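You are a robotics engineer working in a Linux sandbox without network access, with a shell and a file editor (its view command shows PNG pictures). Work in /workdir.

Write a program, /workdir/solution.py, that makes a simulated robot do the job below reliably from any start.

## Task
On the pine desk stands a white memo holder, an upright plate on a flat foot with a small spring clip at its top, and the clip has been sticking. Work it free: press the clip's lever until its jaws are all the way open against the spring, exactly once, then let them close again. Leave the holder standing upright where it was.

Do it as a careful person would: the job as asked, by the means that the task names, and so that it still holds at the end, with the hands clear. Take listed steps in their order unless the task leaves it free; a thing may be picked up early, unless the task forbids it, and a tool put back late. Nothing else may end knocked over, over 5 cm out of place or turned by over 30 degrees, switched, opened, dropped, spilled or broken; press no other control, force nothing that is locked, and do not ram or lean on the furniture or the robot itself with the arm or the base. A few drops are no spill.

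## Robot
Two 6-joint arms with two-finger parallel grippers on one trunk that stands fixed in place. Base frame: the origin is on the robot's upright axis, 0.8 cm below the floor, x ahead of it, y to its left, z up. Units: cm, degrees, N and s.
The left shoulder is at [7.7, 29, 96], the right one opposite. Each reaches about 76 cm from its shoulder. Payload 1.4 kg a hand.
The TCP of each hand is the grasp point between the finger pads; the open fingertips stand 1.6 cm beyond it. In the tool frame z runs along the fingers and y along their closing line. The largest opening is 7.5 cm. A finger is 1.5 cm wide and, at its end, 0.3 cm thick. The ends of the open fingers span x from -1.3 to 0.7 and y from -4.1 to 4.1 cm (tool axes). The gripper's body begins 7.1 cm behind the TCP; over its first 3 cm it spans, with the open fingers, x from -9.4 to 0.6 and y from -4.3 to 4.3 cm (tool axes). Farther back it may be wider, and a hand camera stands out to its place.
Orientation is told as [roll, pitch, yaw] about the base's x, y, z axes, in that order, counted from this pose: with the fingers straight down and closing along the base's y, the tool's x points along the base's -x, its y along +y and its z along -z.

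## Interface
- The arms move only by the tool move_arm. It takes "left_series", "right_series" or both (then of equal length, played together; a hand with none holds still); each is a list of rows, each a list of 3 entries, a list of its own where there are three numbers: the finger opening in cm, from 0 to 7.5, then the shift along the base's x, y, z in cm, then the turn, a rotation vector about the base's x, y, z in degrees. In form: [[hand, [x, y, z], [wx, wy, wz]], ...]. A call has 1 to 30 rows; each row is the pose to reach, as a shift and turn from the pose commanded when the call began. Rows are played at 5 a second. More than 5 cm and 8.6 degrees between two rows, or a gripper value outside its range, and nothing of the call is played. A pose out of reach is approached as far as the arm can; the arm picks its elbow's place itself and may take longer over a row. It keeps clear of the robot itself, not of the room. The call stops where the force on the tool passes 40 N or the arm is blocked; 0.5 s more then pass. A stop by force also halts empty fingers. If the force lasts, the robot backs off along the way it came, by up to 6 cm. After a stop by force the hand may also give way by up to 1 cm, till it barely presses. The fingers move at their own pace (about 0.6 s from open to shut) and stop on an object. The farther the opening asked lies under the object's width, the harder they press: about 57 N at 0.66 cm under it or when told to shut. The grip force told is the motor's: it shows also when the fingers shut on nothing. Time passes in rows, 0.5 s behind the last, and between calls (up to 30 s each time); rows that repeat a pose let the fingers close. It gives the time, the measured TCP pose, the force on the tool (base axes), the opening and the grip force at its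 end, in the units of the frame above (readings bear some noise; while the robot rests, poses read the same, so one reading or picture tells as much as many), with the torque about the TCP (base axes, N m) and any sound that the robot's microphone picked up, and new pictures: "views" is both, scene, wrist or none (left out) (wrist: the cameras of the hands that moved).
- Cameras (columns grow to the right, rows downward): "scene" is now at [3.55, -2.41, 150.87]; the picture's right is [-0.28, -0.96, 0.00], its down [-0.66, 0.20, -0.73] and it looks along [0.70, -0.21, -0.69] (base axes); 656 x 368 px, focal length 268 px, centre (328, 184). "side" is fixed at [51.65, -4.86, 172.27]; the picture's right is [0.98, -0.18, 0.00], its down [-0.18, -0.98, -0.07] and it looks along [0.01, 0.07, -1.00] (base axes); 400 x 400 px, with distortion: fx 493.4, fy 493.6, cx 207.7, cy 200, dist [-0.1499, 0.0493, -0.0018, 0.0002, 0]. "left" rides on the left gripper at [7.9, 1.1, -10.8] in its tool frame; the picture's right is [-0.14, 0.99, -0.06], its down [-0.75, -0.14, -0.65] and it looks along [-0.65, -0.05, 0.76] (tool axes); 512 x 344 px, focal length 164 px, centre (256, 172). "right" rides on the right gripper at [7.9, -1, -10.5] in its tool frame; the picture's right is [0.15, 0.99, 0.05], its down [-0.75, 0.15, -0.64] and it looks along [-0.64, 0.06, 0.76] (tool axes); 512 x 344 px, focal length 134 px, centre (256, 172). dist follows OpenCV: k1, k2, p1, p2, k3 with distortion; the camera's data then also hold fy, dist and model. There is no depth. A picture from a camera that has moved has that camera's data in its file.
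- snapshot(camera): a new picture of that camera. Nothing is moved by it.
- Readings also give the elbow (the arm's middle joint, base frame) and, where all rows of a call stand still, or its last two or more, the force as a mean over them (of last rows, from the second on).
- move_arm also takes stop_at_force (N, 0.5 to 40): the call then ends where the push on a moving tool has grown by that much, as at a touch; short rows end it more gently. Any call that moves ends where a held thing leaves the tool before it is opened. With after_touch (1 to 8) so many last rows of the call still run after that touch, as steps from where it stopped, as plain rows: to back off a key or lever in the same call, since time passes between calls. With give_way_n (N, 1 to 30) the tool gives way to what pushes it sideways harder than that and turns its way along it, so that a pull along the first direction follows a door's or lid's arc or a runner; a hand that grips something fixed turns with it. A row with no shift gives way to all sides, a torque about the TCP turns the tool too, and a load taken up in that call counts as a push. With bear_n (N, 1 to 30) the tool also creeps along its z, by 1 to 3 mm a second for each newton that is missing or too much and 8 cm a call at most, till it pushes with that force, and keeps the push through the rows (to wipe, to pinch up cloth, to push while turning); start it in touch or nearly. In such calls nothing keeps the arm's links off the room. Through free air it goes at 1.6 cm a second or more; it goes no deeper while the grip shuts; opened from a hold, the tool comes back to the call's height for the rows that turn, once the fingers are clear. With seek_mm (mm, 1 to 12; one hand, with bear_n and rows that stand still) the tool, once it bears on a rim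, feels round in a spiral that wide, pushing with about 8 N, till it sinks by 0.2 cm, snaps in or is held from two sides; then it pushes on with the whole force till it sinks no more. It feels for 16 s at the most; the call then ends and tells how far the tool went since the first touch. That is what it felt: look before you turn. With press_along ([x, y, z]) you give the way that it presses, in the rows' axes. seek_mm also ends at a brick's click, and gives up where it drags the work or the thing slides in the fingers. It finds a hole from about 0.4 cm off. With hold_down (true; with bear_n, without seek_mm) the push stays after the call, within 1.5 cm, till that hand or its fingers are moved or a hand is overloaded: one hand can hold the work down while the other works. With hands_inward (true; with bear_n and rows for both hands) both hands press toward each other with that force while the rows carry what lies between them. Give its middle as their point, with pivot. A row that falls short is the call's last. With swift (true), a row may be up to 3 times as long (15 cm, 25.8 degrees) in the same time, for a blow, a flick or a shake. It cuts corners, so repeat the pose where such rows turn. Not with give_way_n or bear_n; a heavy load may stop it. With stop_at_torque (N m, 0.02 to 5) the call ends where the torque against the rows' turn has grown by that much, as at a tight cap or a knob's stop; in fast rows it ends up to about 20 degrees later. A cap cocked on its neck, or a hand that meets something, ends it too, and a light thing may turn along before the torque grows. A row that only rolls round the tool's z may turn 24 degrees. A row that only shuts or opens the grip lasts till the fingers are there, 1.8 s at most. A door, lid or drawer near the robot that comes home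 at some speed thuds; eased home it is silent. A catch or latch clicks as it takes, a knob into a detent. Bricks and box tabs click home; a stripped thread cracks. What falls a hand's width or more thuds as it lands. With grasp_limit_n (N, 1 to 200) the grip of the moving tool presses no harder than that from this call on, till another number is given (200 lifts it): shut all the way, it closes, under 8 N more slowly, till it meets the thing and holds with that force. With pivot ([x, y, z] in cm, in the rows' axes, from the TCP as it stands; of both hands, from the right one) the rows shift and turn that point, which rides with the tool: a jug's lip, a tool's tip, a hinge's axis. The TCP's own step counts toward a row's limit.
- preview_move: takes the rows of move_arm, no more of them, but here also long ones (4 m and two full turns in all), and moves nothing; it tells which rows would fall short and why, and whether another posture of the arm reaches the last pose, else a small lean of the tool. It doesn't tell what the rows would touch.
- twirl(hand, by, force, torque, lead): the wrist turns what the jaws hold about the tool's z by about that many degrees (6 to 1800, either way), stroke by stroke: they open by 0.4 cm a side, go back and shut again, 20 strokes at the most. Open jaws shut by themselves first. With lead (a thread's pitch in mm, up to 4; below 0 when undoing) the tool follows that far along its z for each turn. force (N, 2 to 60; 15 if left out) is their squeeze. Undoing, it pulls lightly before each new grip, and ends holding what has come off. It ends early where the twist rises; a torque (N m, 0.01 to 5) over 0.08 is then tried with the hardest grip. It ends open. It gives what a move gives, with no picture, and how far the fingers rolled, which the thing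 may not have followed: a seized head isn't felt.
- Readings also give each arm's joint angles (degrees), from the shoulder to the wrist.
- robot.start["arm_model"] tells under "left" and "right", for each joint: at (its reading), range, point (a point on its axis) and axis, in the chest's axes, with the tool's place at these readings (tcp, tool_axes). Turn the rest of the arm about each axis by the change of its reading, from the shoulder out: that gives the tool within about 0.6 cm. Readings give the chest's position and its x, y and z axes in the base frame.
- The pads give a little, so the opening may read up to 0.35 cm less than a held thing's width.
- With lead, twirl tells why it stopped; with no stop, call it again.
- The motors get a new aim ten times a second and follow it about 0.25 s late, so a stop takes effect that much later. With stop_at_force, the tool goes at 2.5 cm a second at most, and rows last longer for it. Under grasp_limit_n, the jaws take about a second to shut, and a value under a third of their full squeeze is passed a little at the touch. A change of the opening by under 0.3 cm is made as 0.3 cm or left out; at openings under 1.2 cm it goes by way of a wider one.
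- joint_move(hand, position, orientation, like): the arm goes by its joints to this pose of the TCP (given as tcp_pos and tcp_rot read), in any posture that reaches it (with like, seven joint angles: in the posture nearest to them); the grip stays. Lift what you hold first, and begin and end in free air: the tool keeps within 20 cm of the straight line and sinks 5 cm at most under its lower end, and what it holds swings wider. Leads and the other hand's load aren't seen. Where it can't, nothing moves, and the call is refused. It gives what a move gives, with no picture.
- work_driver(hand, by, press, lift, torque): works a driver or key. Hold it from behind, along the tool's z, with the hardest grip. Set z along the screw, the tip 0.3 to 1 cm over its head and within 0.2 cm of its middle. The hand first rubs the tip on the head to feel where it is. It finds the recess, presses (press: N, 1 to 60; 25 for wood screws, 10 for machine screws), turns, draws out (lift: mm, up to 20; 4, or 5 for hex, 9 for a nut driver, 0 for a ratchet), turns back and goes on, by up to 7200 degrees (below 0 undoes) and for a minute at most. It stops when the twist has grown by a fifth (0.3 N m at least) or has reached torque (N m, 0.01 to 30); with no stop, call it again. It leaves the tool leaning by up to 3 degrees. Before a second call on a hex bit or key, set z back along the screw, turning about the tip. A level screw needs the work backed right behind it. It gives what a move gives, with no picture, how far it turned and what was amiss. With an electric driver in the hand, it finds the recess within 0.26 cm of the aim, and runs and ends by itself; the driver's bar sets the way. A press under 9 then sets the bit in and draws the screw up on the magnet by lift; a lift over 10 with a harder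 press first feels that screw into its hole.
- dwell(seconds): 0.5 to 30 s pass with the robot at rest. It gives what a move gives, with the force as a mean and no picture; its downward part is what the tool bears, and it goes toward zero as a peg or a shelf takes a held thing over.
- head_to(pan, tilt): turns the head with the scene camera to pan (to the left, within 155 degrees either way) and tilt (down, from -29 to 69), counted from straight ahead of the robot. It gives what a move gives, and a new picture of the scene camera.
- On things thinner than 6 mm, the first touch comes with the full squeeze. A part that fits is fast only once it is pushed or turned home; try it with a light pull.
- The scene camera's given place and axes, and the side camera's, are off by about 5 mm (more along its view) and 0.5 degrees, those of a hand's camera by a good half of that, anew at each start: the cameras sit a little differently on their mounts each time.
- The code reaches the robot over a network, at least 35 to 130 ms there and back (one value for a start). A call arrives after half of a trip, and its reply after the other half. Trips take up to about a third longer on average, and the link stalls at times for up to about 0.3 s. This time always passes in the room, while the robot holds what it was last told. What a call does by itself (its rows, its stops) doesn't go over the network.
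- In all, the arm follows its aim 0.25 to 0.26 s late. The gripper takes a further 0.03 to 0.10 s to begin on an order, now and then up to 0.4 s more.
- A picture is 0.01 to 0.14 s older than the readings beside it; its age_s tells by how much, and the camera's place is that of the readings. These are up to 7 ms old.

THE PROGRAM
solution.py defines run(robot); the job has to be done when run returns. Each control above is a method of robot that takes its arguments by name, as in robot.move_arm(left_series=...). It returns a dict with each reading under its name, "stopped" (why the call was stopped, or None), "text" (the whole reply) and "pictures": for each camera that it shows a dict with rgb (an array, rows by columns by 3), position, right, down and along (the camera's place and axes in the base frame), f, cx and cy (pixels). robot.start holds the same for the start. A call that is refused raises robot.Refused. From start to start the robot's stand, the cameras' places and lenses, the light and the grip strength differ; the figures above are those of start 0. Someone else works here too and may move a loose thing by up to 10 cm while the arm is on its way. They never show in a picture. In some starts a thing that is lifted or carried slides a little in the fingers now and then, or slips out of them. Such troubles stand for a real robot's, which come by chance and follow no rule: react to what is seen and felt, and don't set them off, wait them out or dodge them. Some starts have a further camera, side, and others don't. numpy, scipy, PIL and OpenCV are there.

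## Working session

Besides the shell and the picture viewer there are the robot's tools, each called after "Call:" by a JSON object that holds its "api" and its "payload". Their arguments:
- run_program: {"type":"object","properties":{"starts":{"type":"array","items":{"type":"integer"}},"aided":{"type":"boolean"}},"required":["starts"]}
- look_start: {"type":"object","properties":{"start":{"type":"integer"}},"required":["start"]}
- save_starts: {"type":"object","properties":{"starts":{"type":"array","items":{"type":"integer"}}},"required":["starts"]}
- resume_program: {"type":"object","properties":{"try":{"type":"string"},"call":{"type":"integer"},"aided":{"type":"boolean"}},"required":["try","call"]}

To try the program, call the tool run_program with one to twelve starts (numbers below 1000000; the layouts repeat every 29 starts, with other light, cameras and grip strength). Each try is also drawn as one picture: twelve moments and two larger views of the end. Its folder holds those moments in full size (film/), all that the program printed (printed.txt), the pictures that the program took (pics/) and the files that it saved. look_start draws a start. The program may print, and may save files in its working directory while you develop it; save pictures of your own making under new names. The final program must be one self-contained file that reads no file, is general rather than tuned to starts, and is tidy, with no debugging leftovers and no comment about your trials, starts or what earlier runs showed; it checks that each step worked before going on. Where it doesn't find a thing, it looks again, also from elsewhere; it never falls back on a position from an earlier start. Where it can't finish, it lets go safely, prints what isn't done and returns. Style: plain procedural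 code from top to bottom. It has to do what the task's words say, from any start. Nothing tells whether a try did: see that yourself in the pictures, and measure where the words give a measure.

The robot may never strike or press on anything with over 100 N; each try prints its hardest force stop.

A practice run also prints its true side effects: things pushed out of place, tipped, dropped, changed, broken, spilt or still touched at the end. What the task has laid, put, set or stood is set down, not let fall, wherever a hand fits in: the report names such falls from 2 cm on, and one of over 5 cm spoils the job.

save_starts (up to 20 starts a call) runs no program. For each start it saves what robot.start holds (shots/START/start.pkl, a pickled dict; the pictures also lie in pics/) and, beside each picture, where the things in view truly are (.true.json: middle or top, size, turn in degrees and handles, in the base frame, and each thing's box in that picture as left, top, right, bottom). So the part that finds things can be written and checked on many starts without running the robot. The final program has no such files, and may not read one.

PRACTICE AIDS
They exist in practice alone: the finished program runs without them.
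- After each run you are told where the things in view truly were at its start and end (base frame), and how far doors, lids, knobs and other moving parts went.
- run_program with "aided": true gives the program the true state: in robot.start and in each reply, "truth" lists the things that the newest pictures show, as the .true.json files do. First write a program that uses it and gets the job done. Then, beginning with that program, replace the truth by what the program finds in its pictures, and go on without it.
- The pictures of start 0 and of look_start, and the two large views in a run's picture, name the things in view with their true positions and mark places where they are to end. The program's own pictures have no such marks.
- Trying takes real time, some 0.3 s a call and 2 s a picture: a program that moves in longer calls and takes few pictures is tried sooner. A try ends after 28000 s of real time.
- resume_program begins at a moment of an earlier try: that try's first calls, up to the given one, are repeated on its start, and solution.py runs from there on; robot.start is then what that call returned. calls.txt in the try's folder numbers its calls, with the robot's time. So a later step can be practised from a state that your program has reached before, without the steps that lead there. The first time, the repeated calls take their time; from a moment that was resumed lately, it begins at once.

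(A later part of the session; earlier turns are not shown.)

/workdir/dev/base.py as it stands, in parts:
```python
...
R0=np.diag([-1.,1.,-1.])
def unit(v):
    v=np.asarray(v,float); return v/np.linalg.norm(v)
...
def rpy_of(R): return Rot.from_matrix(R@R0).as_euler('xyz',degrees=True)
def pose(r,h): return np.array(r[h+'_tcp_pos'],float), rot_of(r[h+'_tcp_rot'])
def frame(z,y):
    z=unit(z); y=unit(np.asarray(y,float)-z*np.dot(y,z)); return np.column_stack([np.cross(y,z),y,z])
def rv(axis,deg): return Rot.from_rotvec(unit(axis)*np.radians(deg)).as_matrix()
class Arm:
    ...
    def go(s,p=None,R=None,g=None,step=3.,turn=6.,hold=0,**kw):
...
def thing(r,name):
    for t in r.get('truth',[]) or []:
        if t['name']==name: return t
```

Call:
{"api": "run_program", "payload": {"starts": [51,17], "aided": true}}

```text
start 51: the program ran to its end; ended at 12 s after 7 calls; force stops 0; side effects: none; picture: runs/005_start51/film.png
truly, at the start (base frame, cm): memo holder jaw middle [63.9, -2.8, 90.6], turned to -0.0 degrees (shut 0.0, open 25.0); blue phone stand back rest middle [54.4, -30.2, 80.5], turned to 27.0 degrees (shut 10.0, open 84.0); blue phone stand middle [54.4, -30.3, 76.5], turned 174.0 degrees; mouse middle [46.3, -43.9, 77.9], turned -114.0 degrees; mouse pad middle [45.6, -43.2, 76.0], turned -139.0 degrees; memo holder middle [63.8, -1.8, 83.2], turned 3.0 degrees; pine desk right first drawer middle [34.3, -38.5, 64.8], slid to 0.0 (shut 0.0, open 40.0)
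truly, at the end (base frame, cm): memo holder jaw middle [63.9, -2.8, 90.6], turned to -0.0 degrees (shut 0.0, open 25.0); memo holder middle [63.8, -1.8, 83.2], turned 3.0 degrees; keyboard space key middle [84.8, -9.4, 77.8], slid to -0.0 (shut 0.0, open 0.3); keyboard comma key middle [82.3, -14.4, 77.8], slid to -0.0 (shut 0.0, open 0.3); keyboard stop key middle [80.9, -15.7, 77.8], slid to -0.0 (shut 0.0, open 0.3); keyboard m key middle [83.7, -13.2, 77.8], slid to -0.0 (shut 0.0, open 0.3); keyboard dash key middle [79.4, -16.9, 77.8], slid to -0.0 (shut 0.0, open 0.3); keyboard n key middle [85.1, -11.9, 77.8], slid to -0.0 (shut 0.0, open 0.3); keyboard left key middle [72.6, -20.1, 77.8], slid to -0.0 (shut 0.0, open 0.3); keyboard b key middle [86.6, -10.7, 77.8], slid to -0.0 (shut 0.0, open 0.3); keyboard v key middle [88.0, -9.5, 77.8], slid to -0.0 (shut 0.0, open 0.3); keyboard down key middle [71.2, -21.3, 77.8], slid to -0.0 (shut 0.0, open 0.3); keyboard l key middle [82.5, -16.8, 77.8], slid to -0.0 (shut 0.0, open 0.3); keyboard k key middle [83.9, -15.5, 77.8], slid to -0.0 (shut 0.0, open 0.3); keyboard enye key middle [81.0, -18.0, 77.8], slid to -0.0 (shut 0.0, open 0.3); keyboard j key middle [85.3, -14.3, 77.8], slid to -0.0 (shut 0.0, open 0.3)
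truly, parts that move: memo holder jaw turns from 0 (shut) to 25 (open) degrees: -0 at the start, -0 to -0 on the way, -0 at the end; blue phone stand back rest turns from 10 (shut) to 84 (open) degrees: 27 at the start, 27 to 27 on the way, 27 at the end; pine desk right first drawer slides from 0 (shut) to 400 (open) mm: 0 at the start, 0 to 0 on the way, 0 at the end; keyboard number pad three key slides from 0 (shut) to 3 (open) mm: -0 at the start, -0 to -0 on the way, -0 at the end; keyboard number pad zero key slides from 0 (shut) to 3 (open) mm: -0 at the start, -0 to -0 on the way, -0 at the end; keyboard number pad two key slides from 0 (shut) to 3 (open) mm: -0 at the start, -0 to -0 on the way, -0 at the end; keyboard number pad six key slides from 0 (shut) to 3 (open) mm: -0 at the start, -0 to -0 on the way, -0 at the end; keyboard number pad one key slides from 0 (shut) to 3 (open) mm: -0 at the start, -0 to -0 on the way, -0 at the end
{'name': 'memo holder jaw', 'centre': [63.9, -2.8, 90.6], 'moves': 'turns', 'axis': [-1.0, -0.05, 0.0], 'pivot': [63.9, -2.7, 90.0], 'now': -0.0, 'shut_open': [0.0, 25.0]} {'name': 'memo holder', 'centre': [63.8, -1.8, 83.2], 'size': [8.9, 5.2, 14.7], 'yaw': 3.0, 'tilt': 0, 'foot_top_z': [75.8, 90.5]}
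[64.3 -2.  95.5] [64.11, -1.98, 95.93] [1.2, -77.6, 1.5] None
[67.8 -1.9 95.5] [67.56, -1.73, 96.12] [2.3, -78.6, 0.3] None
[69.3 -2.  95.5] [69.05, -1.83, 96.15] [1.9, -78.6, 0.6] None
[69.4 -2.5 96. ] [69.19, -2.19, 96.11] [1.2, -78.3, 1.3] None
[69.4 -3.5 96. ] [69.12, -3.24, 94.76] [-2.1, -76.9, 4.5] None
[69.2  0.  96. ] [69.14, 0.11, 96.77] [0.9, -78.8, 2.0] None

start 17: the program ran to its end; ended at 11 s after 6 calls; force stops 0; side effects: none; picture: runs/005_start17/film.png
truly, at the start (base frame, cm): memo holder jaw middle [63.1, -2.8, 88.5], turned to -0.0 degrees (shut 0.0, open 25.0); blue phone stand back rest middle [54.2, -30.6, 79.4], turned to 27.0 degrees (shut 10.0, open 84.0); blue phone stand middle [54.2, -30.7, 75.4], turned -174.0 degrees; mouse middle [41.4, -43.9, 76.8], turned -154.0 degrees; mouse pad middle [41.4, -42.9, 74.9], turned -179.0 degrees; memo holder middle [64.0, -2.9, 81.6], turned -99.0 degrees; pine desk right first drawer middle [33.8, -38.8, 63.7], slid to 0.0 (shut 0.0, open 40.0); keyboard number pad three key middle [65.2, -29.5, 76.7], slid to -0.0 (shut 0.0, open 0.3); keyboard number pad zero key middle [66.9, -25.6, 76.7], slid to -0.0 (shut 0.0, open 0.3)
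truly, at the end (base frame, cm): memo holder jaw middle [63.1, -2.8, 88.5], turned to -0.0 degrees (shut 0.0, open 25.0); memo holder middle [64.0, -2.9, 81.6], turned -99.0 degrees; keyboard dash key middle [79.3, -17.9, 76.7], slid to -0.0 (shut 0.0, open 0.3); keyboard stop key middle [80.7, -16.6, 76.7], slid to -0.0 (shut 0.0, open 0.3); keyboard left key middle [72.4, -20.9, 76.7], slid to -0.0 (shut 0.0, open 0.3); keyboard comma key middle [82.2, -15.4, 76.7], slid to -0.0 (shut 0.0, open 0.3); keyboard space key middle [84.8, -10.4, 76.7], slid to -0.0 (shut 0.0, open 0.3); keyboard m key middle [83.6, -14.2, 76.7], slid to -0.0 (shut 0.0, open 0.3); keyboard down key middle [71.0, -22.1, 76.7], slid to -0.0 (shut 0.0, open 0.3); keyboard n key middle [85.1, -13.0, 76.7], slid to -0.0 (shut 0.0, open 0.3); keyboard enye key middle [80.9, -19.0, 76.7], slid to -0.0 (shut 0.0, open 0.3); keyboard l key middle [82.3, -17.8, 76.7], slid to -0.0 (shut 0.0, open 0.3); keyboard enter key middle [78.3, -21.2, 76.7], slid to -0.0 (shut 0.0, open 0.3); keyboard k key middle [83.8, -16.5, 76.7], slid to -0.0 (shut 0.0, open 0.3); keyboard right key middle [69.5, -23.4, 76.7], slid to -0.0 (shut 0.0, open 0.3); keyboard up key middle [72.2, -23.6, 76.7], slid to -0.0 (shut 0.0, open 0.3)
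truly, parts that move: memo holder jaw turns from 0 (shut) to 25 (open) degrees: -0 at the start, -0 to -0 on the way, -0 at the end; blue phone stand back rest turns from 10 (shut) to 84 (open) degrees: 27 at the start, 27 to 27 on the way, 27 at the end; pine desk right first drawer slides from 0 (shut) to 400 (open) mm: 0 at the start, 0 to 0 on the way, 0 at the end; keyboard number pad three key slides from 0 (shut) to 3 (open) mm: -0 at the start, -0 to -0 on the way, -0 at the end; keyboard number pad zero key slides from 0 (shut) to 3 (open) mm: -0 at the start, -0 to -0 on the way, -0 at the end; keyboard number pad two key slides from 0 (shut) to 3 (open) mm: -0 at the start, -0 to -0 on the way, -0 at the end; keyboard number pad one key slides from 0 (shut) to 3 (open) mm: -0 at the start, -0 to -0 on the way, -0 at the end; keyboard number pad six key slides from 0 (shut) to 3 (open) mm: -0 at the start, -0 to -0 on the way, -0 at the end
{'name': 'memo holder jaw', 'centre': [63.1, -2.8, 88.5], 'moves': 'turns', 'axis': [0.16, 0.99, 0.0], 'pivot': [63.2, -2.8, 88.0], 'now': -0.0, 'shut_open': [0.0, 25.0]} {'name': 'memo holder', 'centre': [64.0, -2.9, 81.6], 'size': [8.3, 4.9, 13.7], 'yaw': -99.0, 'tilt': 0, 'foot_top_z': [74.7, 88.4]}
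[61.6 -2.4 93.8] [61.41, -2.16, 94.1] [2.5, -77.8, -11.2] None
[66.6 -3.2 93.8] [66.48, -3.18, 94.48] [4.6, -78.5, -14.1] None
[70.5 -3.8 93.8] [70.41, -3.83, 94.56] [4.5, -78.5, -14.0] None
[70.1 -6.8 93.8] [69.86, -6.95, 91.85] [-3.9, -76.2, -5.9] None
[71.  -7.  93.8] [70.8, -6.97, 94.03] [-1.1, -65.3, -8.0] None
```

```bash
cd /workdir/runs; ls 005_start51/pics 005_start17/pics | grep png | tr '\n' ' '; python - <<'E'
import cv2,numpy as np,pickle
T=[]
for d,idx in (('005_start51',(1,2,3,4)),('005_start17',(1,2,3,4))):
    L=pickle.load(open(d+'/log.pkl','rb'))
    for i in idx:
        r=L[i]; c=r['pictures']['right']
        j=[t for t in r['truth'] if t['name']=='memo holder jaw'][0]
        dd=np.array(j['pivot'])-c['position']; u=c['cx']+c['f']*(dd@c['right'])/(dd@c['along']); v=c['cy']+c['f']*(dd@c['down'])/(dd@c['along'])
        print(d,i,u,v,j.get('box'),np.linalg.norm(dd),c['f'])
        # virtual upright camera looking at the pivot
        a=dd/np.linalg.norm(dd); rr=np.cross(a,[0,0,1]); rr/=np.linalg.norm(rr); dn=np.cross(a,rr)
        F=90*np.linalg.norm(dd)
        xs,ys=np.meshgrid(np.arange(450)-225,np.arange(500)-250)
        D=a+xs[...,None]/F*rr+ys[...,None]/F*dn
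        mx=c['cx']+c['f']*(D@c['right'])/(D@c['along']); my=c['cy']+c['f']*(D@c['down'])/(D@c['along'])
        T.append(cv2.remap(c['rgb'],mx.astype('f4'),my.astype('f4'),cv2.INTER_CUBIC)[:,:,::-1])
cv2.imwrite('/workdir/pics/v.png',np.vstack([np.hstack(T[:4]),np.hstack(T[4:])]))
E
```

```text
000_left.png 000_right.png 000_scene.png 000_side.png 002_right.png 004_right.png 005_right.png 006_right.png 007_right.png 000_left.png 000_right.png 000_scene.png 000_side.png 002_right.png 004_right.png 005_right.png 006_right.png 007_right.png 008_right.png 005_start51 1 268.0102994150103 84.04200173386968 None 8.689994246258161 138.6
005_start51 2 272.7757006340919 81.06960140446517 None 7.238266367024631 138.6
005_start51 3 281.07676452104675 83.75604912063379 None 7.178711583564278 138.6
005_start51 4 296.2554516234394 117.14098959331638 None 7.561573910238527 138.6
005_start17 1 251.71788698809766 83.09740563342997 None 9.011287366408865 135.2
005_start17 2 249.23304055375849 68.83716291651918 None 5.0965870933400135 135.2
005_start17 3 335.55446520575254 144.16489069437017 None 6.364259579872588 135.2
005_start17 4 354.9175907910463 24.304348861590938 None 6.797205308065959 135.2
```

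View /workdir/pics/v.png

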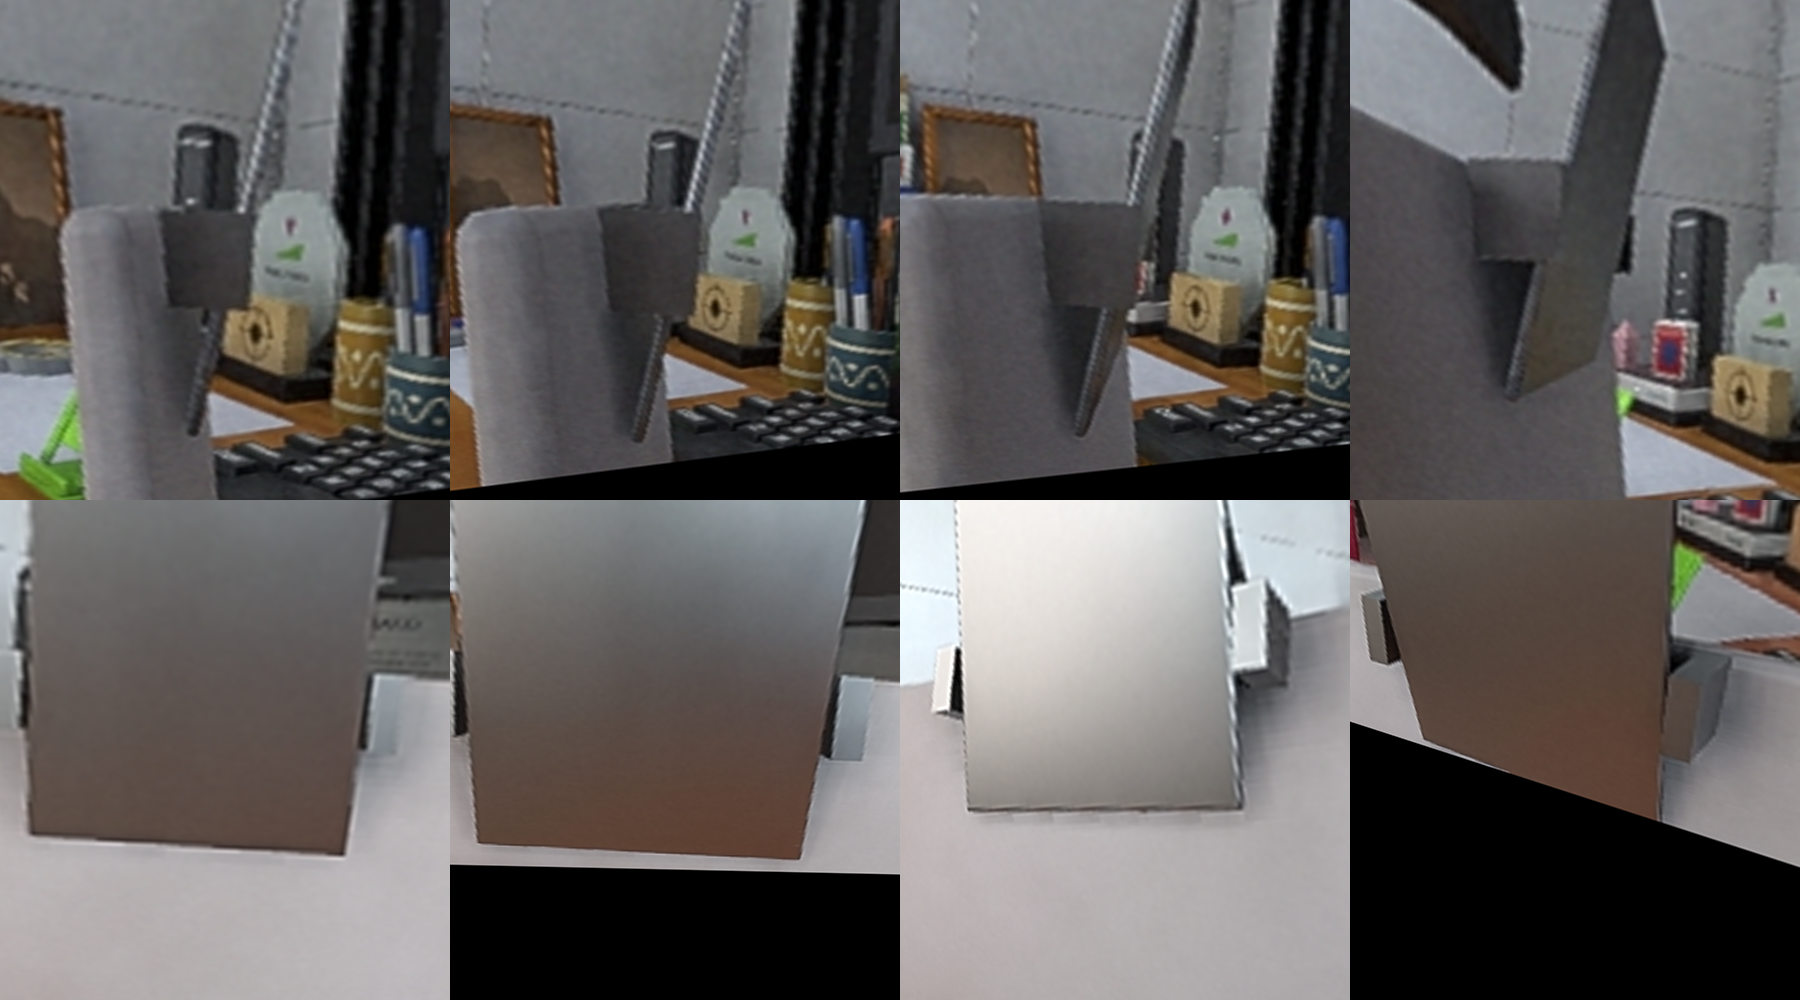

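```bash
cd /workdir/runs; python - <<'E'
import cv2,numpy as np,pickle
T=[]
for d,idx in (('005_start51',(0,1,2)),('005_start17',(0,1))):
    L=pickle.load(open(d+'/log.pkl','rb'))
    j=[t for t in L[0]['truth'] if t['name']=='memo holder jaw'][0]
    ax=-np.array(j['axis']); ax/=np.linalg.norm(ax); back=np.cross([0,0,1],ax); piv=np.array(j['pivot'])
    print([ {k:v for k,v in t.items()} for t in L[1]['truth'] if 'memo' in t['name']], L[1]['pictures']['right'].keys())
    for i in idx:
        r=L[i]; c=r['pictures']['right']
        S=70
        xs,ys=np.meshgrid((np.arange(420 if d[-2:]=='17' else 300)-(210 if d[-2:]=='17' else 150))/S,(np.arange(560)-300)/S)
        if d[-2:]=='51': P=piv-ax*2.0+xs[...,None]*(-back)-ys[...,None]*np.array([0,0,1.])
        else: P=piv+xs[...,None]*ax-ys[...,None]*np.array([0,0,1.])
        D=P-c['position']
        mx=c['cx']+c['f']*(D@c['right'])/(D@c['along']); my=c['cy']+c['f']*(D@c['down'])/(D@c['along'])
        im=cv2.remap(c['rgb'],mx.astype('f4'),my.astype('f4'),cv2.INTER_CUBIC)[:,:,::-1].copy()
        for x in range(im.shape[1]//2%S,im.shape[1],S):
            for y in range(300%S,560,S): cv2.circle(im,(x,y),2,(0,255,255),-1)
        T.append(im)
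cv2.imwrite('/workdir/pics/v.png',np.hstack(T))
E
```

```text
[{'name': 'memo holder jaw', 'centre': [63.9, -2.8, 90.6], 'moves': 'turns', 'axis': [-1.0, -0.05, 0.0], 'pivot': [63.9, -2.7, 90.0], 'now': -0.0, 'shut_open': [0.0, 25.0]}, {'name': 'memo holder', 'centre': [63.8, -1.8, 83.2], 'size': [8.9, 5.2, 14.7], 'yaw': 3.0, 'tilt': 0, 'foot_top_z': [75.8, 90.5]}] dict_keys(['position', 'right', 'down', 'along', 'f', 'cx', 'cy', 'age_s', 'rgb'])
[{'name': 'memo holder jaw', 'centre': [63.1, -2.8, 88.5], 'moves': 'turns', 'axis': [0.16, 0.99, 0.0], 'pivot': [63.2, -2.8, 88.0], 'now': -0.0, 'shut_open': [0.0, 25.0]}, {'name': 'memo holder', 'centre': [64.0, -2.9, 81.6], 'size': [8.3, 4.9, 13.7], 'yaw': -99.0, 'tilt': 0, 'foot_top_z': [74.7, 88.4]}] dict_keys(['position', 'right', 'down', 'along', 'f', 'cx', 'cy', 'age_s', 'rgb'])
```

View /workdir/pics/v.png

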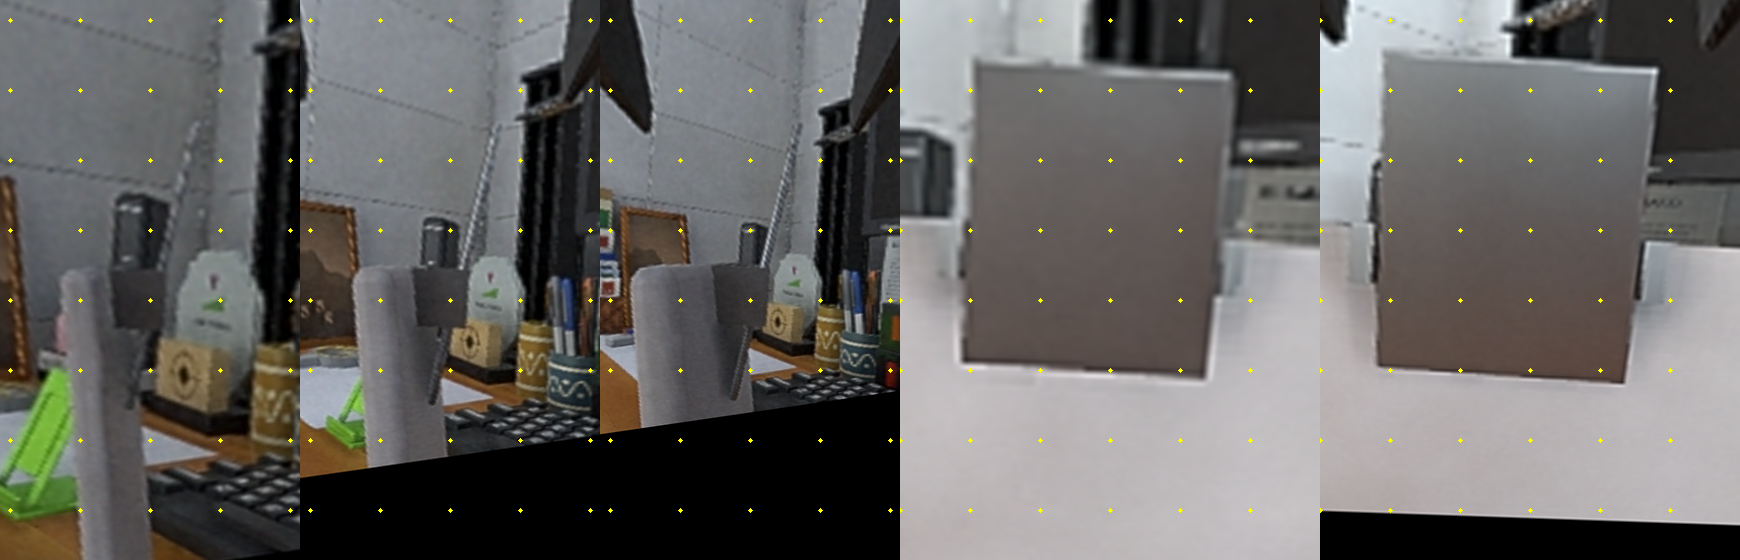

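```bash
cd /workdir/dev; cat > kin.py <<'E'
from base import *
import json,glob
def truth(s):
    th={}
    for f in sorted(glob.glob(f'/workdir/shots/{s}/pics/*.true.json')):
        for t in json.load(open(f))['things']: th[t['name']]=t
    return th
def load(s): return pickle.load(open(f'/workdir/shots/{s}/start.pkl','rb'))
J=[0,1,3,4,5,6]
def fk(m,q,chest=np.array([0,0,96.])):
    R=np.eye(3); t=np.zeros(3); pts=[]
    for k,j in enumerate(J):
        a=np.array(m['axis'][j]); p=np.array(m['point'][j]); pts.append(R@p+t+chest)
        Q=rv(a,q[k]-m['at'][j]); t=R@(p-Q@p)+t; R=R@Q
    return R@np.array(m['tcp'])+t+chest, R@np.array(m['tool_axes']).T, pts
def layouts():
    out={}
    for s in range(29):
        th=truth(s if s not in (22,25) else s+29); j=th['memo holder jaw']
        out[s]=(np.array(j['pivot']),-unit(j['axis']))
    return out
if __name__=='__main__':
    st=load(5); m=st['arm_model']['right']
    for r in pickle.load(open('/workdir/runs/003_start5/log.pkl','rb'))[:3]:
        q=np.array(r['right_joint angles'])[J]; p,R,_=fk(m,q); print(p.round(2),rpy_of(R).round(1),r['right_tcp_pos'],r['right_tcp_rot'])
    for q3 in (2,5,10,15,20,30,40):
        q=[0,60,q3,0,90,0]; p,R,pts=fk(m,q); print(q3,np.linalg.norm(pts[3]-pts[1]),np.linalg.norm(pts[2]-pts[1]),np.linalg.norm(pts[3]-pts[2]))
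    print([x.round(2) for x in pts],p,R.round(3))
E
python kin.py; cat > reach.py <<'E'
from kin import *
up=np.array([0,0,1.])
def reach(p,R,h):
    b=np.array([6,30 if h=='left' else -30,96.])
    W=p-16.63*R[:,2]-4.4*R[:,0]
    r=unit((W-b)*[1,1,0]); sh=b+2*r; l=np.cross(up,r)
    d=unit(R[:,2]-l*(l@R[:,2]))
    j5=np.degrees(np.arcsin(abs(l@R[:,2])))
    if d@r<-0.3: return 99,j5,W
    return np.linalg.norm(W-7.4*d-sh),j5,W
for s,(piv,ax) in layouts().items():
    line=f'{s:2d} {piv} yaw {np.degrees(np.arctan2(ax[1],ax[0])):5.0f} '
    for camup in (0,1):
      for pitch in (0,20):
        best=None
        for dl in range(0,60,1):
          for sg in (1,-1):
            a=rv(up,dl*sg)@ax; back=np.cross(up,a)
            pu=rv(a,-27)@up   # pad plane's up direction leans back
            for h in ('left','right'):
              for sd in (1,-1):
                z=sd*a*np.cos(np.radians(pitch))-pu*np.sin(np.radians(pitch))
                y=np.cross(z,pu); R=frame(z,y)
                if (R[2,0]>0)!=bool(camup): R=frame(z,-y)
                D,j5,W=reach(piv-sd*a*1.0,R,h)
                if D<50.8 and j5<84 and z[0]>-0.2 and (best is None or D<best[2] and abs(best[0])==dl): best=(dl*sg,h[0],round(D,1),round(j5))
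          if best: break
        line+=f'| {"up" if camup else "dn"}{pitch} {str(best):22s}'
    print(line.replace('np.float64',''))
E
python reach.py
```

```text
[54.55 -6.15 88.22] [  0.7 -74.4  10.1] [54.55, -6.16, 88.23] [0.5, -74.3, 10.2]
[60.6  -5.23 88.99] [  2.3 -75.6   8.1] [60.58, -5.21, 88.94] [2.2, -75.6, 8.3]
[64.56 -4.52 88.98] [  2.1 -75.7   8.4] [64.52, -4.57, 88.91] [2.1, -75.6, 8.3]
2 51.356172899004484 26.402918399298205 25.224753715348747
5 51.47696380495029 26.402918399298205 25.224753715348747
10 51.59989388647404 26.402918399298205 25.22475371534875
15 51.62465192498127 26.402918399298205 25.224753715348744
20 51.5511907182909 26.402918399298205 25.224753715348754
30 51.11035779510028 26.402918399298205 25.22475371534874
40 50.280755524419206 26.402918399298205 25.224753715348747
[array([  6.  , -30.  ,  91.91]), array([  8.  , -29.99,  96.  ]), array([ 30.87, -30.  , 109.2 ]), array([ 56.04, -30.  , 110.86]), array([ 64.01, -30.01, 113.46]), array([ 66.8 , -30.  , 108.96])] [ 78.9456025  -30.01022158 102.3554388 ] [[-0.174  0.     0.985]
 [ 0.     1.    -0.   ]
 [-0.985  0.    -0.174]]
 0 [64.5 -0.8 88.6] yaw   -49 | dn0 (0, 'l', (41.9), 31)| dn20 (0, 'l', (46.0), 39)| up0 (0, 'l', (41.4), 27)| up20 (0, 'l', (41.4), 37)
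 1 [69.   1.2 89. ] yaw     7 | dn0 (0, 'l', (44.5), 40)| dn20 (0, 'l', (45.5), 26)| up0 (0, 'r', (45.1), 23)| up20 (0, 'r', (45.0), 33)
 2 [66.3  1.3 88.6] yaw   -59 | dn0 (0, 'l', (45.2), 46)| dn20 (0, 'l', (49.8), 52)| up0 (0, 'l', (43.8), 43)| up20 (0, 'l', (44.8), 51)
 3 [66.7 10.7 88.1] yaw   -78 | dn0 (0, 'l', (49.9), 77)| dn20 (16, 'l', (50.5), 62)| up0 (0, 'l', (47.4), 76)| up20 (6, 'l', (50.4), 70)
 4 [70.  10.5 86.8] yaw    20 | dn0 (0, 'l', (43.3), 47)| dn20 (0, 'l', (43.6), 32)| up0 (0, 'l', (47.8), 50)| up20 (0, 'l', (44.4), 37)
 5 [68.7 -3.8 88.3] yaw    10 | dn0 (0, 'r', (42.2), 19)| dn20 (0, 'r', (45.8), 28)| up0 (0, 'r', (42.6), 14)| up20 (0, 'r', (41.8), 25)
 6 [68.5  5.8 89. ] yaw   -64 | dn0 (0, 'l', (47.7), 56)| dn20 (7, 'l', (50.6), 53)| up0 (0, 'l', (45.7), 54)| up20 (0, 'l', (47.8), 60)
 7 [65.3  1.9 89.3] yaw   -30 | dn0 (0, 'l', (39.0), 9)| dn20 (0, 'l', (42.4), 19)| up0 (0, 'l', (39.9), 4)| up20 (0, 'l', (38.7), 16)
 8 [67.6 14.1 89. ] yaw   -19 | dn0 (0, 'l', (37.0), 8)| dn20 (0, 'l', (40.4), 19)| up0 (0, 'l', (38.1), 3)| up20 (0, 'l', (36.8), 15)
 9 [68.7  3.1 88.8] yaw   -76 | dn0 (3, 'l', (50.8), 63)| dn20 (20, 'l', (50.8), 50)| up0 (0, 'l', (49.2), 65)| up20 (5, 'l', (50.8), 64)
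10 [68.7 -3.9 89.1] yaw   -48 | dn0 (0, 'l', (46.6), 28)| dn20 (0, 'l', (50.7), 36)| up0 (0, 'l', (46.1), 24)| up20 (0, 'l', (46.1), 34)
11 [65.3  9.  88.4] yaw     6 | dn0 (0, 'l', (37.3), 33)| dn20 (0, 'l', (38.6), 19)| up0 (0, 'l', (41.1), 37)| up20 (0, 'l', (38.1), 24)
12 [69.2  2.3 87.4] yaw   -91 | dn0 (22, 'l', (50.5), 59)| dn20 (38, 'l', (50.6), 47)| up0 (14, 'l', (50.5), 66)| up20 (-22, 'r', (50.7), 56)
13 [64.2  7.7 88.8] yaw   -41 | dn0 (0, 'l', (37.9), 30)| dn20 (0, 'l', (42.0), 38)| up0 (0, 'l', (37.6), 26)| up20 (0, 'l', (37.4), 36)
14 [75.2 -1.6 87.2] yaw   -65 | dn0 (26, 'l', (50.7), 21)| dn20 None                  | up0 (26, 'l', (50.8), 17)| up20 (22, 'l', (50.8), 32)
15 [63.8 10.6 88.7] yaw   -83 | dn0 (0, 'l', (48.4), 81)| dn20 (14, 'l', (50.5), 67)| up0 (0, 'l', (45.7), 81)| up20 (6, 'l', (50.5), 72)
16 [68.9 -9.4 89.2] yaw   -68 | dn0 (9, 'l', (50.8), 36)| dn20 (33, 'l', (50.7), 16)| up0 (2, 'l', (50.7), 41)| up20 (7, 'l', (50.7), 44)
17 [63.2 -2.8 88. ] yaw   -99 | dn0 (0, 'r', (47.9), 71)| dn20 (-9, 'r', (50.8), 63)| up0 (0, 'r', (45.6), 70)| up20 (0, 'r', (50.4), 70)
18 [65.4 13.3 89.1] yaw   -73 | dn0 (0, 'l', (46.9), 74)| dn20 (8, 'l', (50.7), 66)| up0 (0, 'l', (44.3), 73)| up20 (0, 'l', (50.4), 71)
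19 [70.8  6.1 89.6] yaw    -8 | dn0 (0, 'l', (42.1), 14)| dn20 (0, 'l', (44.5), 1)| up0 (0, 'l', (44.4), 18)| up20 (0, 'l', (42.3), 6)
20 [68.9 -7.4 87.8] yaw   -68 | dn0 (7, 'l', (50.6), 40)| dn20 (26, 'l', (50.8), 26)| up0 (0, 'l', (50.7), 46)| up20 (5, 'l', (50.6), 48)
21 [70.9 -3.3 88.1] yaw   -68 | dn0 (10, 'l', (50.6), 42)| dn20 (29, 'l', (50.7), 27)| up0 (2, 'l', (50.8), 49)| up20 (8, 'l', (50.6), 49)
22 [63.9 -2.7 90. ] yaw     3 | dn0 (0, 'r', (39.9), 32)| dn20 (0, 'l', (42.9), 26)| up0 (0, 'r', (39.1), 28)| up20 (0, 'r', (39.3), 38)
23 [68.6 13.9 88.1] yaw    13 | dn0 (0, 'l', (39.3), 35)| dn20 (0, 'l', (40.4), 21)| up0 (0, 'l', (43.2), 39)| up20 (0, 'l', (40.1), 26)
24 [71.9  6.9 88.8] yaw   -86 | dn0 (23, 'l', (50.7), 57)| dn20 (41, 'l', (50.6), 43)| up0 (14, 'l', (50.8), 65)| up20 (24, 'l', (50.5), 59)
25 [70.  -9.  88.2] yaw   -27 | dn0 (0, 'l', (48.0), 4)| dn20 (0, 'l', (50.7), 8)| up0 (0, 'r', (46.7), 57)| up20 (0, 'l', (48.0), 4)
26 [72.9 -4.3 89.3] yaw   -26 | dn0 (0, 'l', (48.2), 0)| dn20 (6, 'l', (50.8), 4)| up0 (0, 'l', (49.4), 4)| up20 (0, 'l', (48.1), 8)
27 [72.1 -2.4 88.4] yaw     9 | dn0 (0, 'r', (46.1), 20)| dn20 (0, 'r', (49.8), 30)| up0 (0, 'r', (46.2), 17)| up20 (0, 'r', (45.6), 27)
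28 [69.9 -1.6 88.1] yaw   -61 | dn0 (0, 'l', (49.9), 47)| dn20 (15, 'l', (50.6), 36)| up0 (0, 'l', (48.4), 44)| up20 (0, 'l', (49.5), 52)
```

```bash
cd /workdir/dev; cat > t1.py <<'E'
from kin import *
L=pickle.load(open('/workdir/runs/005_start51/log.pkl','rb'))
r=L[2]; c=r['pictures']['right']; p,R=pose(r,'right')
T=[]
for y in (3.75,-3.75):
    S=45
    zs,xs=np.meshgrid(np.arange(-9*S,3*S)/S,np.arange(-11*S,3*S)/S)
    P=p+xs[...,None]*R[:,0]+y*R[:,1]+zs[...,None]*R[:,2]; D=P-c['position']
    mx=c['cx']+c['f']*(D@c['right'])/(D@c['along']); my=c['cy']+c['f']*(D@c['down'])/(D@c['along'])
    im=cv2.remap(c['rgb'],mx.astype('f4'),my.astype('f4'),cv2.INTER_CUBIC)[:,:,::-1].copy()
    im=(255*(im/255.)**0.5).astype('u1')
    for a in range(0,im.shape[1],S):
        for b in range(0,im.shape[0],S): cv2.circle(im,(a,b),2,(0,255,255),-1)
    cv2.circle(im,(9*S,11*S),5,(0,0,255),-1)
    T.append(im)
im=(255*(c['rgb'][:,:,::-1]/255.)**0.5).astype('u1')[60:300,130:400]
im=cv2.resize(im,(int(270*630/240),630),interpolation=cv2.INTER_CUBIC)
cv2.imwrite('/workdir/pics/v.png',np.hstack(T+[im]))
E
python t1.py
```

```text
(no output)
```

View /workdir/pics/v.png

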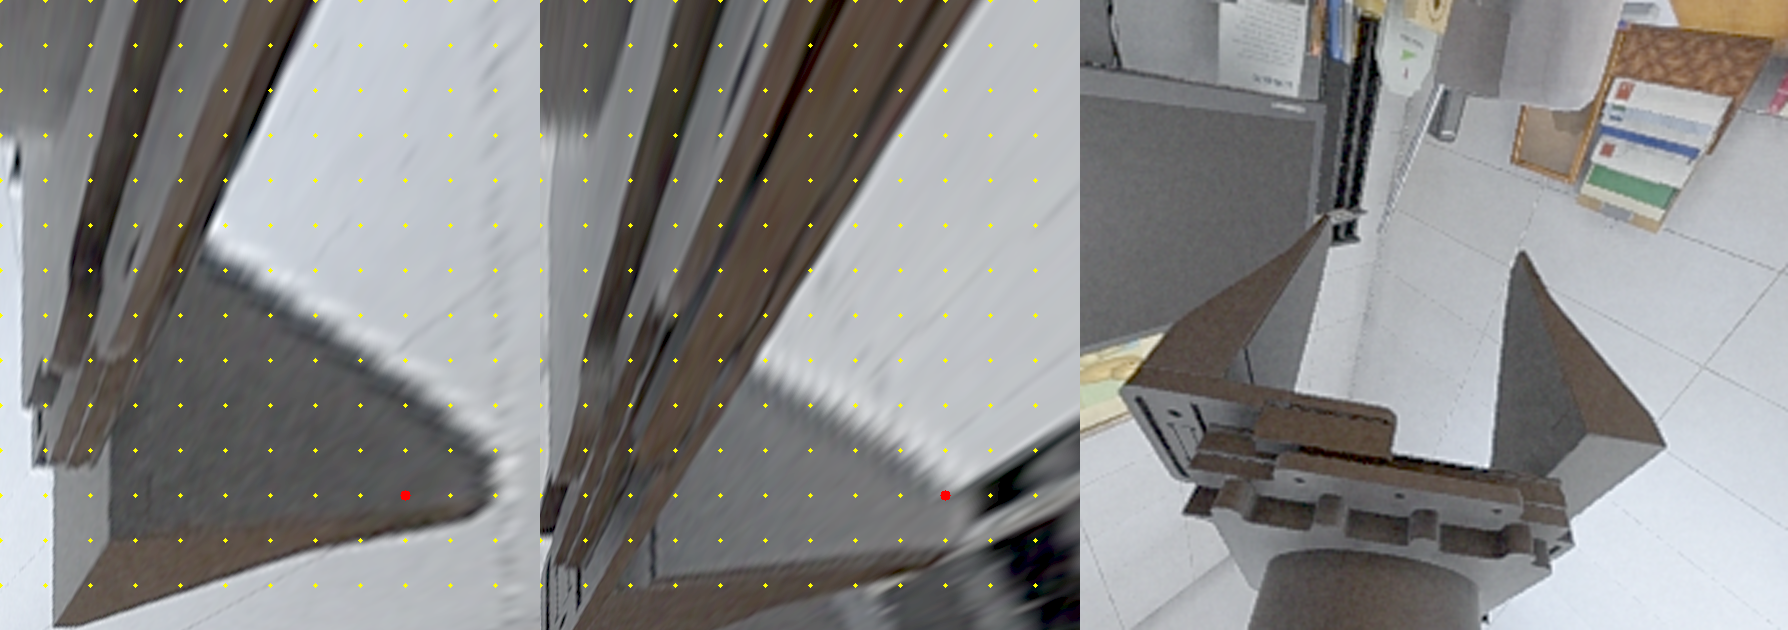

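```bash
cd /workdir/dev; cat >> base.py <<'E'
UP=np.array([0,0,1.])
def settle(A,p,R,tol=0.12,n=6,**kw):
    r=A.go(p,R,hold=2,**kw)
    for i in range(n):
        q,Q=pose(r,A.h); e=p-q; w=Rot.from_matrix(R@Q.T).as_rotvec(degrees=True)
        print('  settle',e.round(2),w.round(1))
        if np.linalg.norm(e)<tol: break
        r=A.go(A.p+0.8*e,Rot.from_rotvec(0.6*w,degrees=True).as_matrix()@A.R,hold=2,**kw)
    return r
def show(r,h,tag=''):
    j=thing(r,'memo holder jaw'); H=thing(r,'memo holder')
    print(tag,'tcp',r[h+'_tcp_pos'],'w',r[h+'_grip_width'],'gf',r[h+'_grasp_force'],'F',r.get(h+'_mean force'),'| jaw',j and (j['now'],j['pivot']),H and (H['tilt'],H['yaw'],H['centre']),r['stopped'] or '')
E
cat > e3.py <<'E'
PHI,PITCH,ZB,ST=22,8,-0.5,1.2
def run(robot):
    st=robot.start
    j=thing(st,'memo holder jaw'); H=thing(st,'memo holder')
    piv=np.array(j['pivot']); ax=-unit(j['axis']); back=np.cross(UP,ax)
    h='right'; A=Arm(robot,h); log=[]
    pu=rv(ax,-PHI)@UP
    z=ax*np.cos(np.radians(PITCH))-pu*np.sin(np.radians(PITCH))
    R=frame(z,np.cross(pu,z)); c=-R[:,1]
    w=0.7*np.cos(np.radians(PHI))+(2.6-ZB)*np.sin(np.radians(PHI))+0.4
    tip=piv+ax*ST+back*1.0+UP*ZB
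    p=tip+c*w/2-R@np.array([0.5,0,1.3])
    A.go(p-ax*12+UP*3,R)
    r=settle(A,p,R); r=A.go(hold=2,views='wrist'); log.append(r); show(r,h,'at')
    r=A.go(g=4,hold=4,views='wrist'); log.append(r); show(r,h,'4cm')
    for f in (2,4,6,9,13,18,25):
        r=A.go(g=0,hold=8,grasp_limit_n=f,views='wrist'); log.append(r); show(r,h,f)
    for g in (1.5,2,2.5,3,4,7):
        r=A.go(g=g,hold=3,views='wrist'); log.append(r); show(r,h,g)
    A.go(A.p-ax*12+UP*3)
    pickle.dump(log,open('log.pkl','wb'))
E
cat base.py e3.py > ../solution.py
```

```text
(no output)
```

Call:
{"api": "run_program", "payload": {"starts": [51], "aided": true}}

```text
start 51: the program ran to its end; ended at 38 s after 19 calls; force stops 0; side effects: memo holder tipped; memo holder was pushed out of place; picture: runs/006_start51/film.png
truly, at the start (base frame, cm): memo holder jaw middle [63.9, -2.8, 90.6], turned to -0.0 degrees (shut 0.0, open 25.0); blue phone stand back rest middle [54.4, -30.2, 80.5], turned to 27.0 degrees (shut 10.0, open 84.0); blue phone stand middle [54.4, -30.3, 76.5], turned 174.0 degrees; mouse middle [46.3, -43.9, 77.9], turned -114.0 degrees; mouse pad middle [45.6, -43.2, 76.0], turned -139.0 degrees; memo holder middle [63.8, -1.8, 83.2], turned 3.0 degrees; pine desk right first drawer middle [34.3, -38.5, 64.8], slid to 0.0 (shut 0.0, open 40.0)
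truly, at the end (base frame, cm): memo holder jaw middle [57.5, 2.8, 77.0], turned to -0.0 degrees (shut 0.0, open 25.0); memo holder middle [60.7, -3.9, 77.2], turned 26.0 degrees; blue phone stand back rest middle [54.4, -30.2, 80.5], turned to 27.0 degrees (shut 10.0, open 84.0); keyboard right key middle [69.7, -22.6, 77.8], slid to -0.0 (shut 0.0, open 0.3); keyboard down key middle [71.2, -21.3, 77.8], slid to -0.0 (shut 0.0, open 0.3); keyboard number pad zero key middle [67.1, -24.9, 77.8], slid to -0.0 (shut 0.0, open 0.3); keyboard left key middle [72.6, -20.1, 77.8], slid to -0.0 (shut 0.0, open 0.3); blue phone stand middle [54.4, -30.3, 76.5], turned 174.0 degrees; keyboard up key middle [72.4, -22.8, 77.8], slid to -0.0 (shut 0.0, open 0.3); keyboard number pad one key middle [68.4, -26.3, 77.8], slid to -0.0 (shut 0.0, open 0.3); keyboard number pad two key middle [66.9, -27.6, 77.8], slid to -0.0 (shut 0.0, open 0.3); keyboard number pad three key middle [65.5, -28.8, 77.8], slid to -0.0 (shut 0.0, open 0.3); keyboard number pad four key middle [69.6, -27.7, 77.8], slid to -0.0 (shut 0.0, open 0.3); keyboard number pad five key middle [68.2, -29.0, 77.8], slid to -0.0 (shut 0.0, open 0.3); keyboard dash key middle [79.4, -16.9, 77.8], slid to -0.0 (shut 0.0, open 0.3); keyboard number pad six key middle [66.7, -30.2, 77.8], slid to -0.0 (shut 0.0, open 0.3)
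truly, parts that move: memo holder jaw turns from 0 (shut) to 25 (open) degrees: -0 at the start, -0 to 13.4 on the way, -0 at the end; blue phone stand back rest turns from 10 (shut) to 84 (open) degrees: 27 at the start, 27 to 27 on the way, 27 at the end; pine desk right first drawer slides from 0 (shut) to 400 (open) mm: 0 at the start, 0 to 0 on the way, 0 at the end; keyboard right key slides from 0 (shut) to 3 (open) mm: -0 at the start, -0 to -0 on the way, -0 at the end; keyboard number pad zero key slides from 0 (shut) to 3 (open) mm: -0 at the start, -0 to -0 on the way, -0 at the end; keyboard down key slides from 0 (shut) to 3 (open) mm: -0 at the start, -0 to -0 on the way, -0 at the end; keyboard left key slides from 0 (shut) to 3 (open) mm: -0 at the start, -0 to -0 on the way, -0 at the end; keyboard number pad one key slides from 0 (shut) to 3 (open) mm: -0 at the start, -0 to -0 on the way, -0 at the end
  settle [ 0.07 -0.08 -0.58] [-0.7  0.6  0.2]
  settle [ 0.02 -0.1  -0.04] [-0.1  0.2  0.2]
at tcp [63.85, -2.37, 90.58] w 7.5 gf 0.1 F [-5.11, -3.12, 1.49] | jaw (-0.0, [63.9, -2.7, 90.0]) (0, 3.0, [63.8, -1.8, 83.2]) 
4cm tcp [63.9, -2.33, 90.66] w 4.0 gf 0.0 F [-5.45, -3.14, 1.39] | jaw (-0.0, [63.9, -2.7, 90.0]) (0, 3.0, [63.8, -1.8, 83.2]) 
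2 tcp [63.98, -2.44, 90.6] w 2.54 gf 1.6 F [-3.53, -2.18, 1.33] | jaw (2.4, [63.9, -2.4, 90.1]) (1, 0.0, [63.9, -1.7, 83.2]) 
4 tcp [64.09, -2.27, 90.86] w 1.78 gf 4.2 F [-2.22, -1.36, 1.29] | jaw (13.4, [64.0, -2.6, 90.3]) (5, 0.0, [64.0, -2.3, 83.3]) 
6 tcp [64.09, -2.27, 90.86] w 1.78 gf 3.9 F [-1.7, -1.12, 1.25] | jaw (13.4, [64.0, -2.6, 90.3]) (5, 0.0, [64.0, -2.3, 83.3]) 
9 tcp [63.98, -2.32, 90.36] w 1.1 gf 11.7 F [-0.77, -0.13, 0.81] | jaw (5.3, [63.9, -3.1, 89.8]) (31, 3.0, [64.0, -5.8, 83.5]) 
13 tcp [63.98, -2.32, 90.36] w 1.1 gf 12.3 F [-0.27, 0.22, 1.04] | jaw (5.3, [63.9, -3.1, 89.8]) (31, 3.0, [64.0, -5.8, 83.5]) 
18 tcp [63.99, -2.34, 90.36] w 1.1 gf 16.3 F [0.88, 0.92, 0.76] | jaw (5.9, [63.9, -3.1, 89.8]) (31, 3.0, [64.0, -5.8, 83.5]) 
25 tcp [63.97, -2.31, 90.36] w 1.08 gf 21.5 F [-0.57, -0.05, 0.71] | jaw (5.7, [63.9, -3.1, 89.8]) (32, 3.0, [64.0, -5.9, 83.5]) 
1.5 tcp [64.0, -2.36, 90.36] w 1.48 gf 0.1 F [-1.69, -0.57, 1.14] | jaw (-0.0, [63.9, -3.0, 89.8]) (32, 2.0, [64.0, -5.8, 83.4]) 
2 tcp [63.99, -2.34, 90.36] w 1.98 gf 0.0 F [0.4, 0.98, 0.98] | jaw (-0.0, [63.9, -2.7, 89.7]) (33, 2.0, [64.0, -5.7, 83.4]) 
2.5 tcp [63.98, -2.33, 90.38] w 2.48 gf 0.1 F [-0.68, -0.44, 0.97] | jaw (-0.0, [63.9, -2.5, 89.6]) (33, 2.0, [64.0, -5.6, 83.4]) 
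3 tcp [64.0, -2.36, 90.41] w 2.98 gf 0.1 F [0.28, 0.52, 0.87] | jaw (-0.0, [63.8, -2.3, 89.5]) (34, 2.0, [64.0, -5.4, 83.4]) 
4 tcp [64.0, -2.35, 90.41] w 3.98 gf 0.0 F [0.58, 0.72, 0.49] | jaw (-0.0, [63.8, -1.8, 89.3]) (36, 2.0, [64.0, -5.2, 83.3]) 
7 tcp [64.01, -2.34, 90.45] w 6.98 gf 0.1 F [0.13, 0.39, 1.57] | jaw (-0.0, [63.8, -0.4, 88.7]) (43, 2.0, [63.9, -4.4, 83.0])
```

```bash
cd /workdir/dev; cat > view.py <<'E'
import sys,pickle,cv2,numpy as np
d=sys.argv[1]; idx=[int(a) for a in sys.argv[2].split(',')]
box=[int(a) for a in sys.argv[3].split(',')] if len(sys.argv)>3 else [170,90,340,260]
L=pickle.load(open(f'/workdir/runs/{d}/log.pkl','rb')); T=[]
for i in idx:
    for k,c in L[i]['pictures'].items():
        if k in('scene','side'): continue
        im=(255*(c['rgb'][box[1]:box[3],box[0]:box[2],::-1]/255.)**0.7).astype('u1')
        if c['down'][2]>0: im=cv2.rotate(im,cv2.ROTATE_180)
        s=440/im.shape[1]; im=cv2.resize(im,None,fx=s,fy=s,interpolation=cv2.INTER_CUBIC); cv2.putText(im,str(i),(5,20),0,0.7,(0,255,255),2); T.append(im)
while len(T)>4 and len(T)%4: T.append(T[0]*0)
cv2.imwrite('/workdir/pics/v.png',np.vstack([np.hstack(T[i:i+4]) for i in range(0,len(T),4)]))
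E
python view.py 006_start51 1,2,3,5 200,90,320,220
```

```text
(no output)
```

View /workdir/pics/v.png

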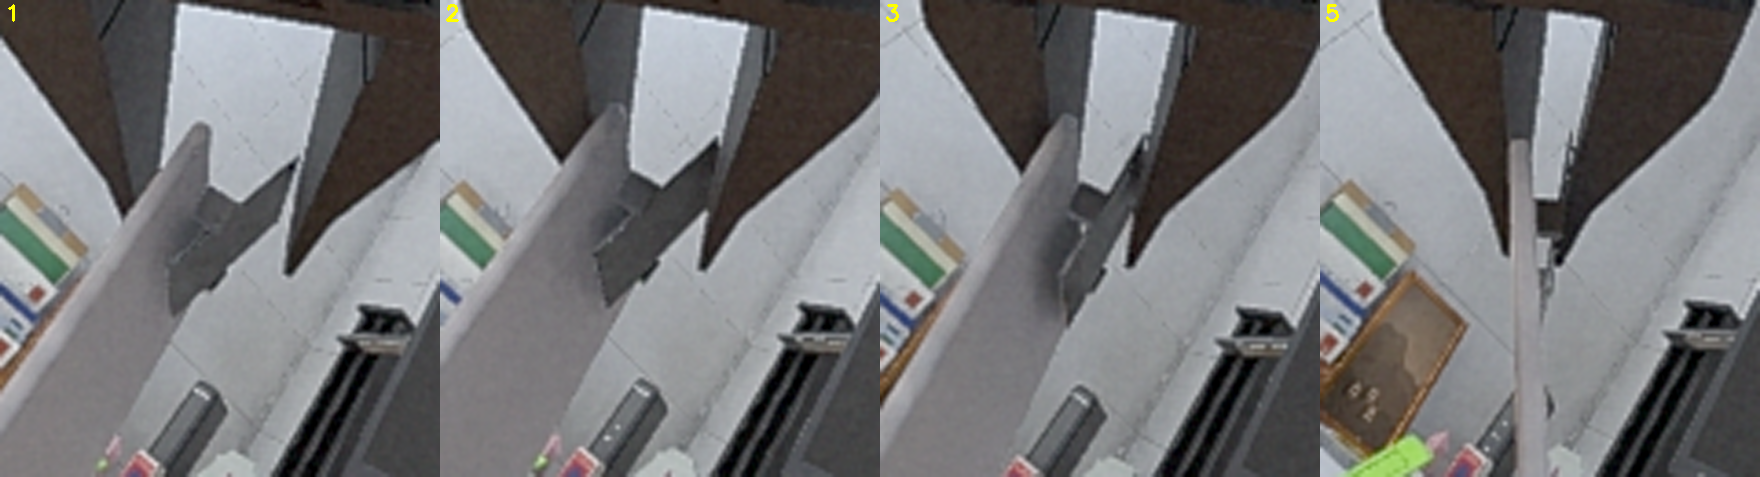

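```bash
cd /workdir/dev; cat > e4.py <<'E'
def run(robot):
    st=robot.start; h='right'; A=Arm(robot,h)
    H=thing(st,'memo holder'); desk=H['foot_top_z'][0]
    R=rv([0,0,1],25)@rv([0,1,0],-45)@R0@rv([0,0,1],0)
    p=np.array([54,-12,desk+6])
    A.go(A.p+[8,-3,2],R,g=0)
    r=A.go(p+[0,0,6],R,hold=2)
    R=rv([0,0,1],25)@rv([0,1,0],-25)@R0
    p=np.array([50,-12,desk+4.])
    A.go(p,R,hold=2)
    def rep(r): print((A.p-p).round(1),(np.array(r[h+'_tcp_pos'])-p).round(2),r[h+'_mean force'],r[h+'_torque'],r[h+'_joint angles'])
    for dz in (-1,-2,-3,-4,-5,-6,-7):
        rep(A.go(p+[0,0,dz],hold=3))
    l=np.array([-np.sin(.43),np.cos(.43),0])
    for dl in (1,2,3,2,0,-1,-2,-3,0):
        rep(A.go(p+[0,0,-7]+l*dl,hold=3))
    for dz in (-5,-3,-1,2):
        rep(A.go(p+[0,0,dz],hold=3))
E
cat base.py e4.py > ../solution.py
```

```text
(no output)
```

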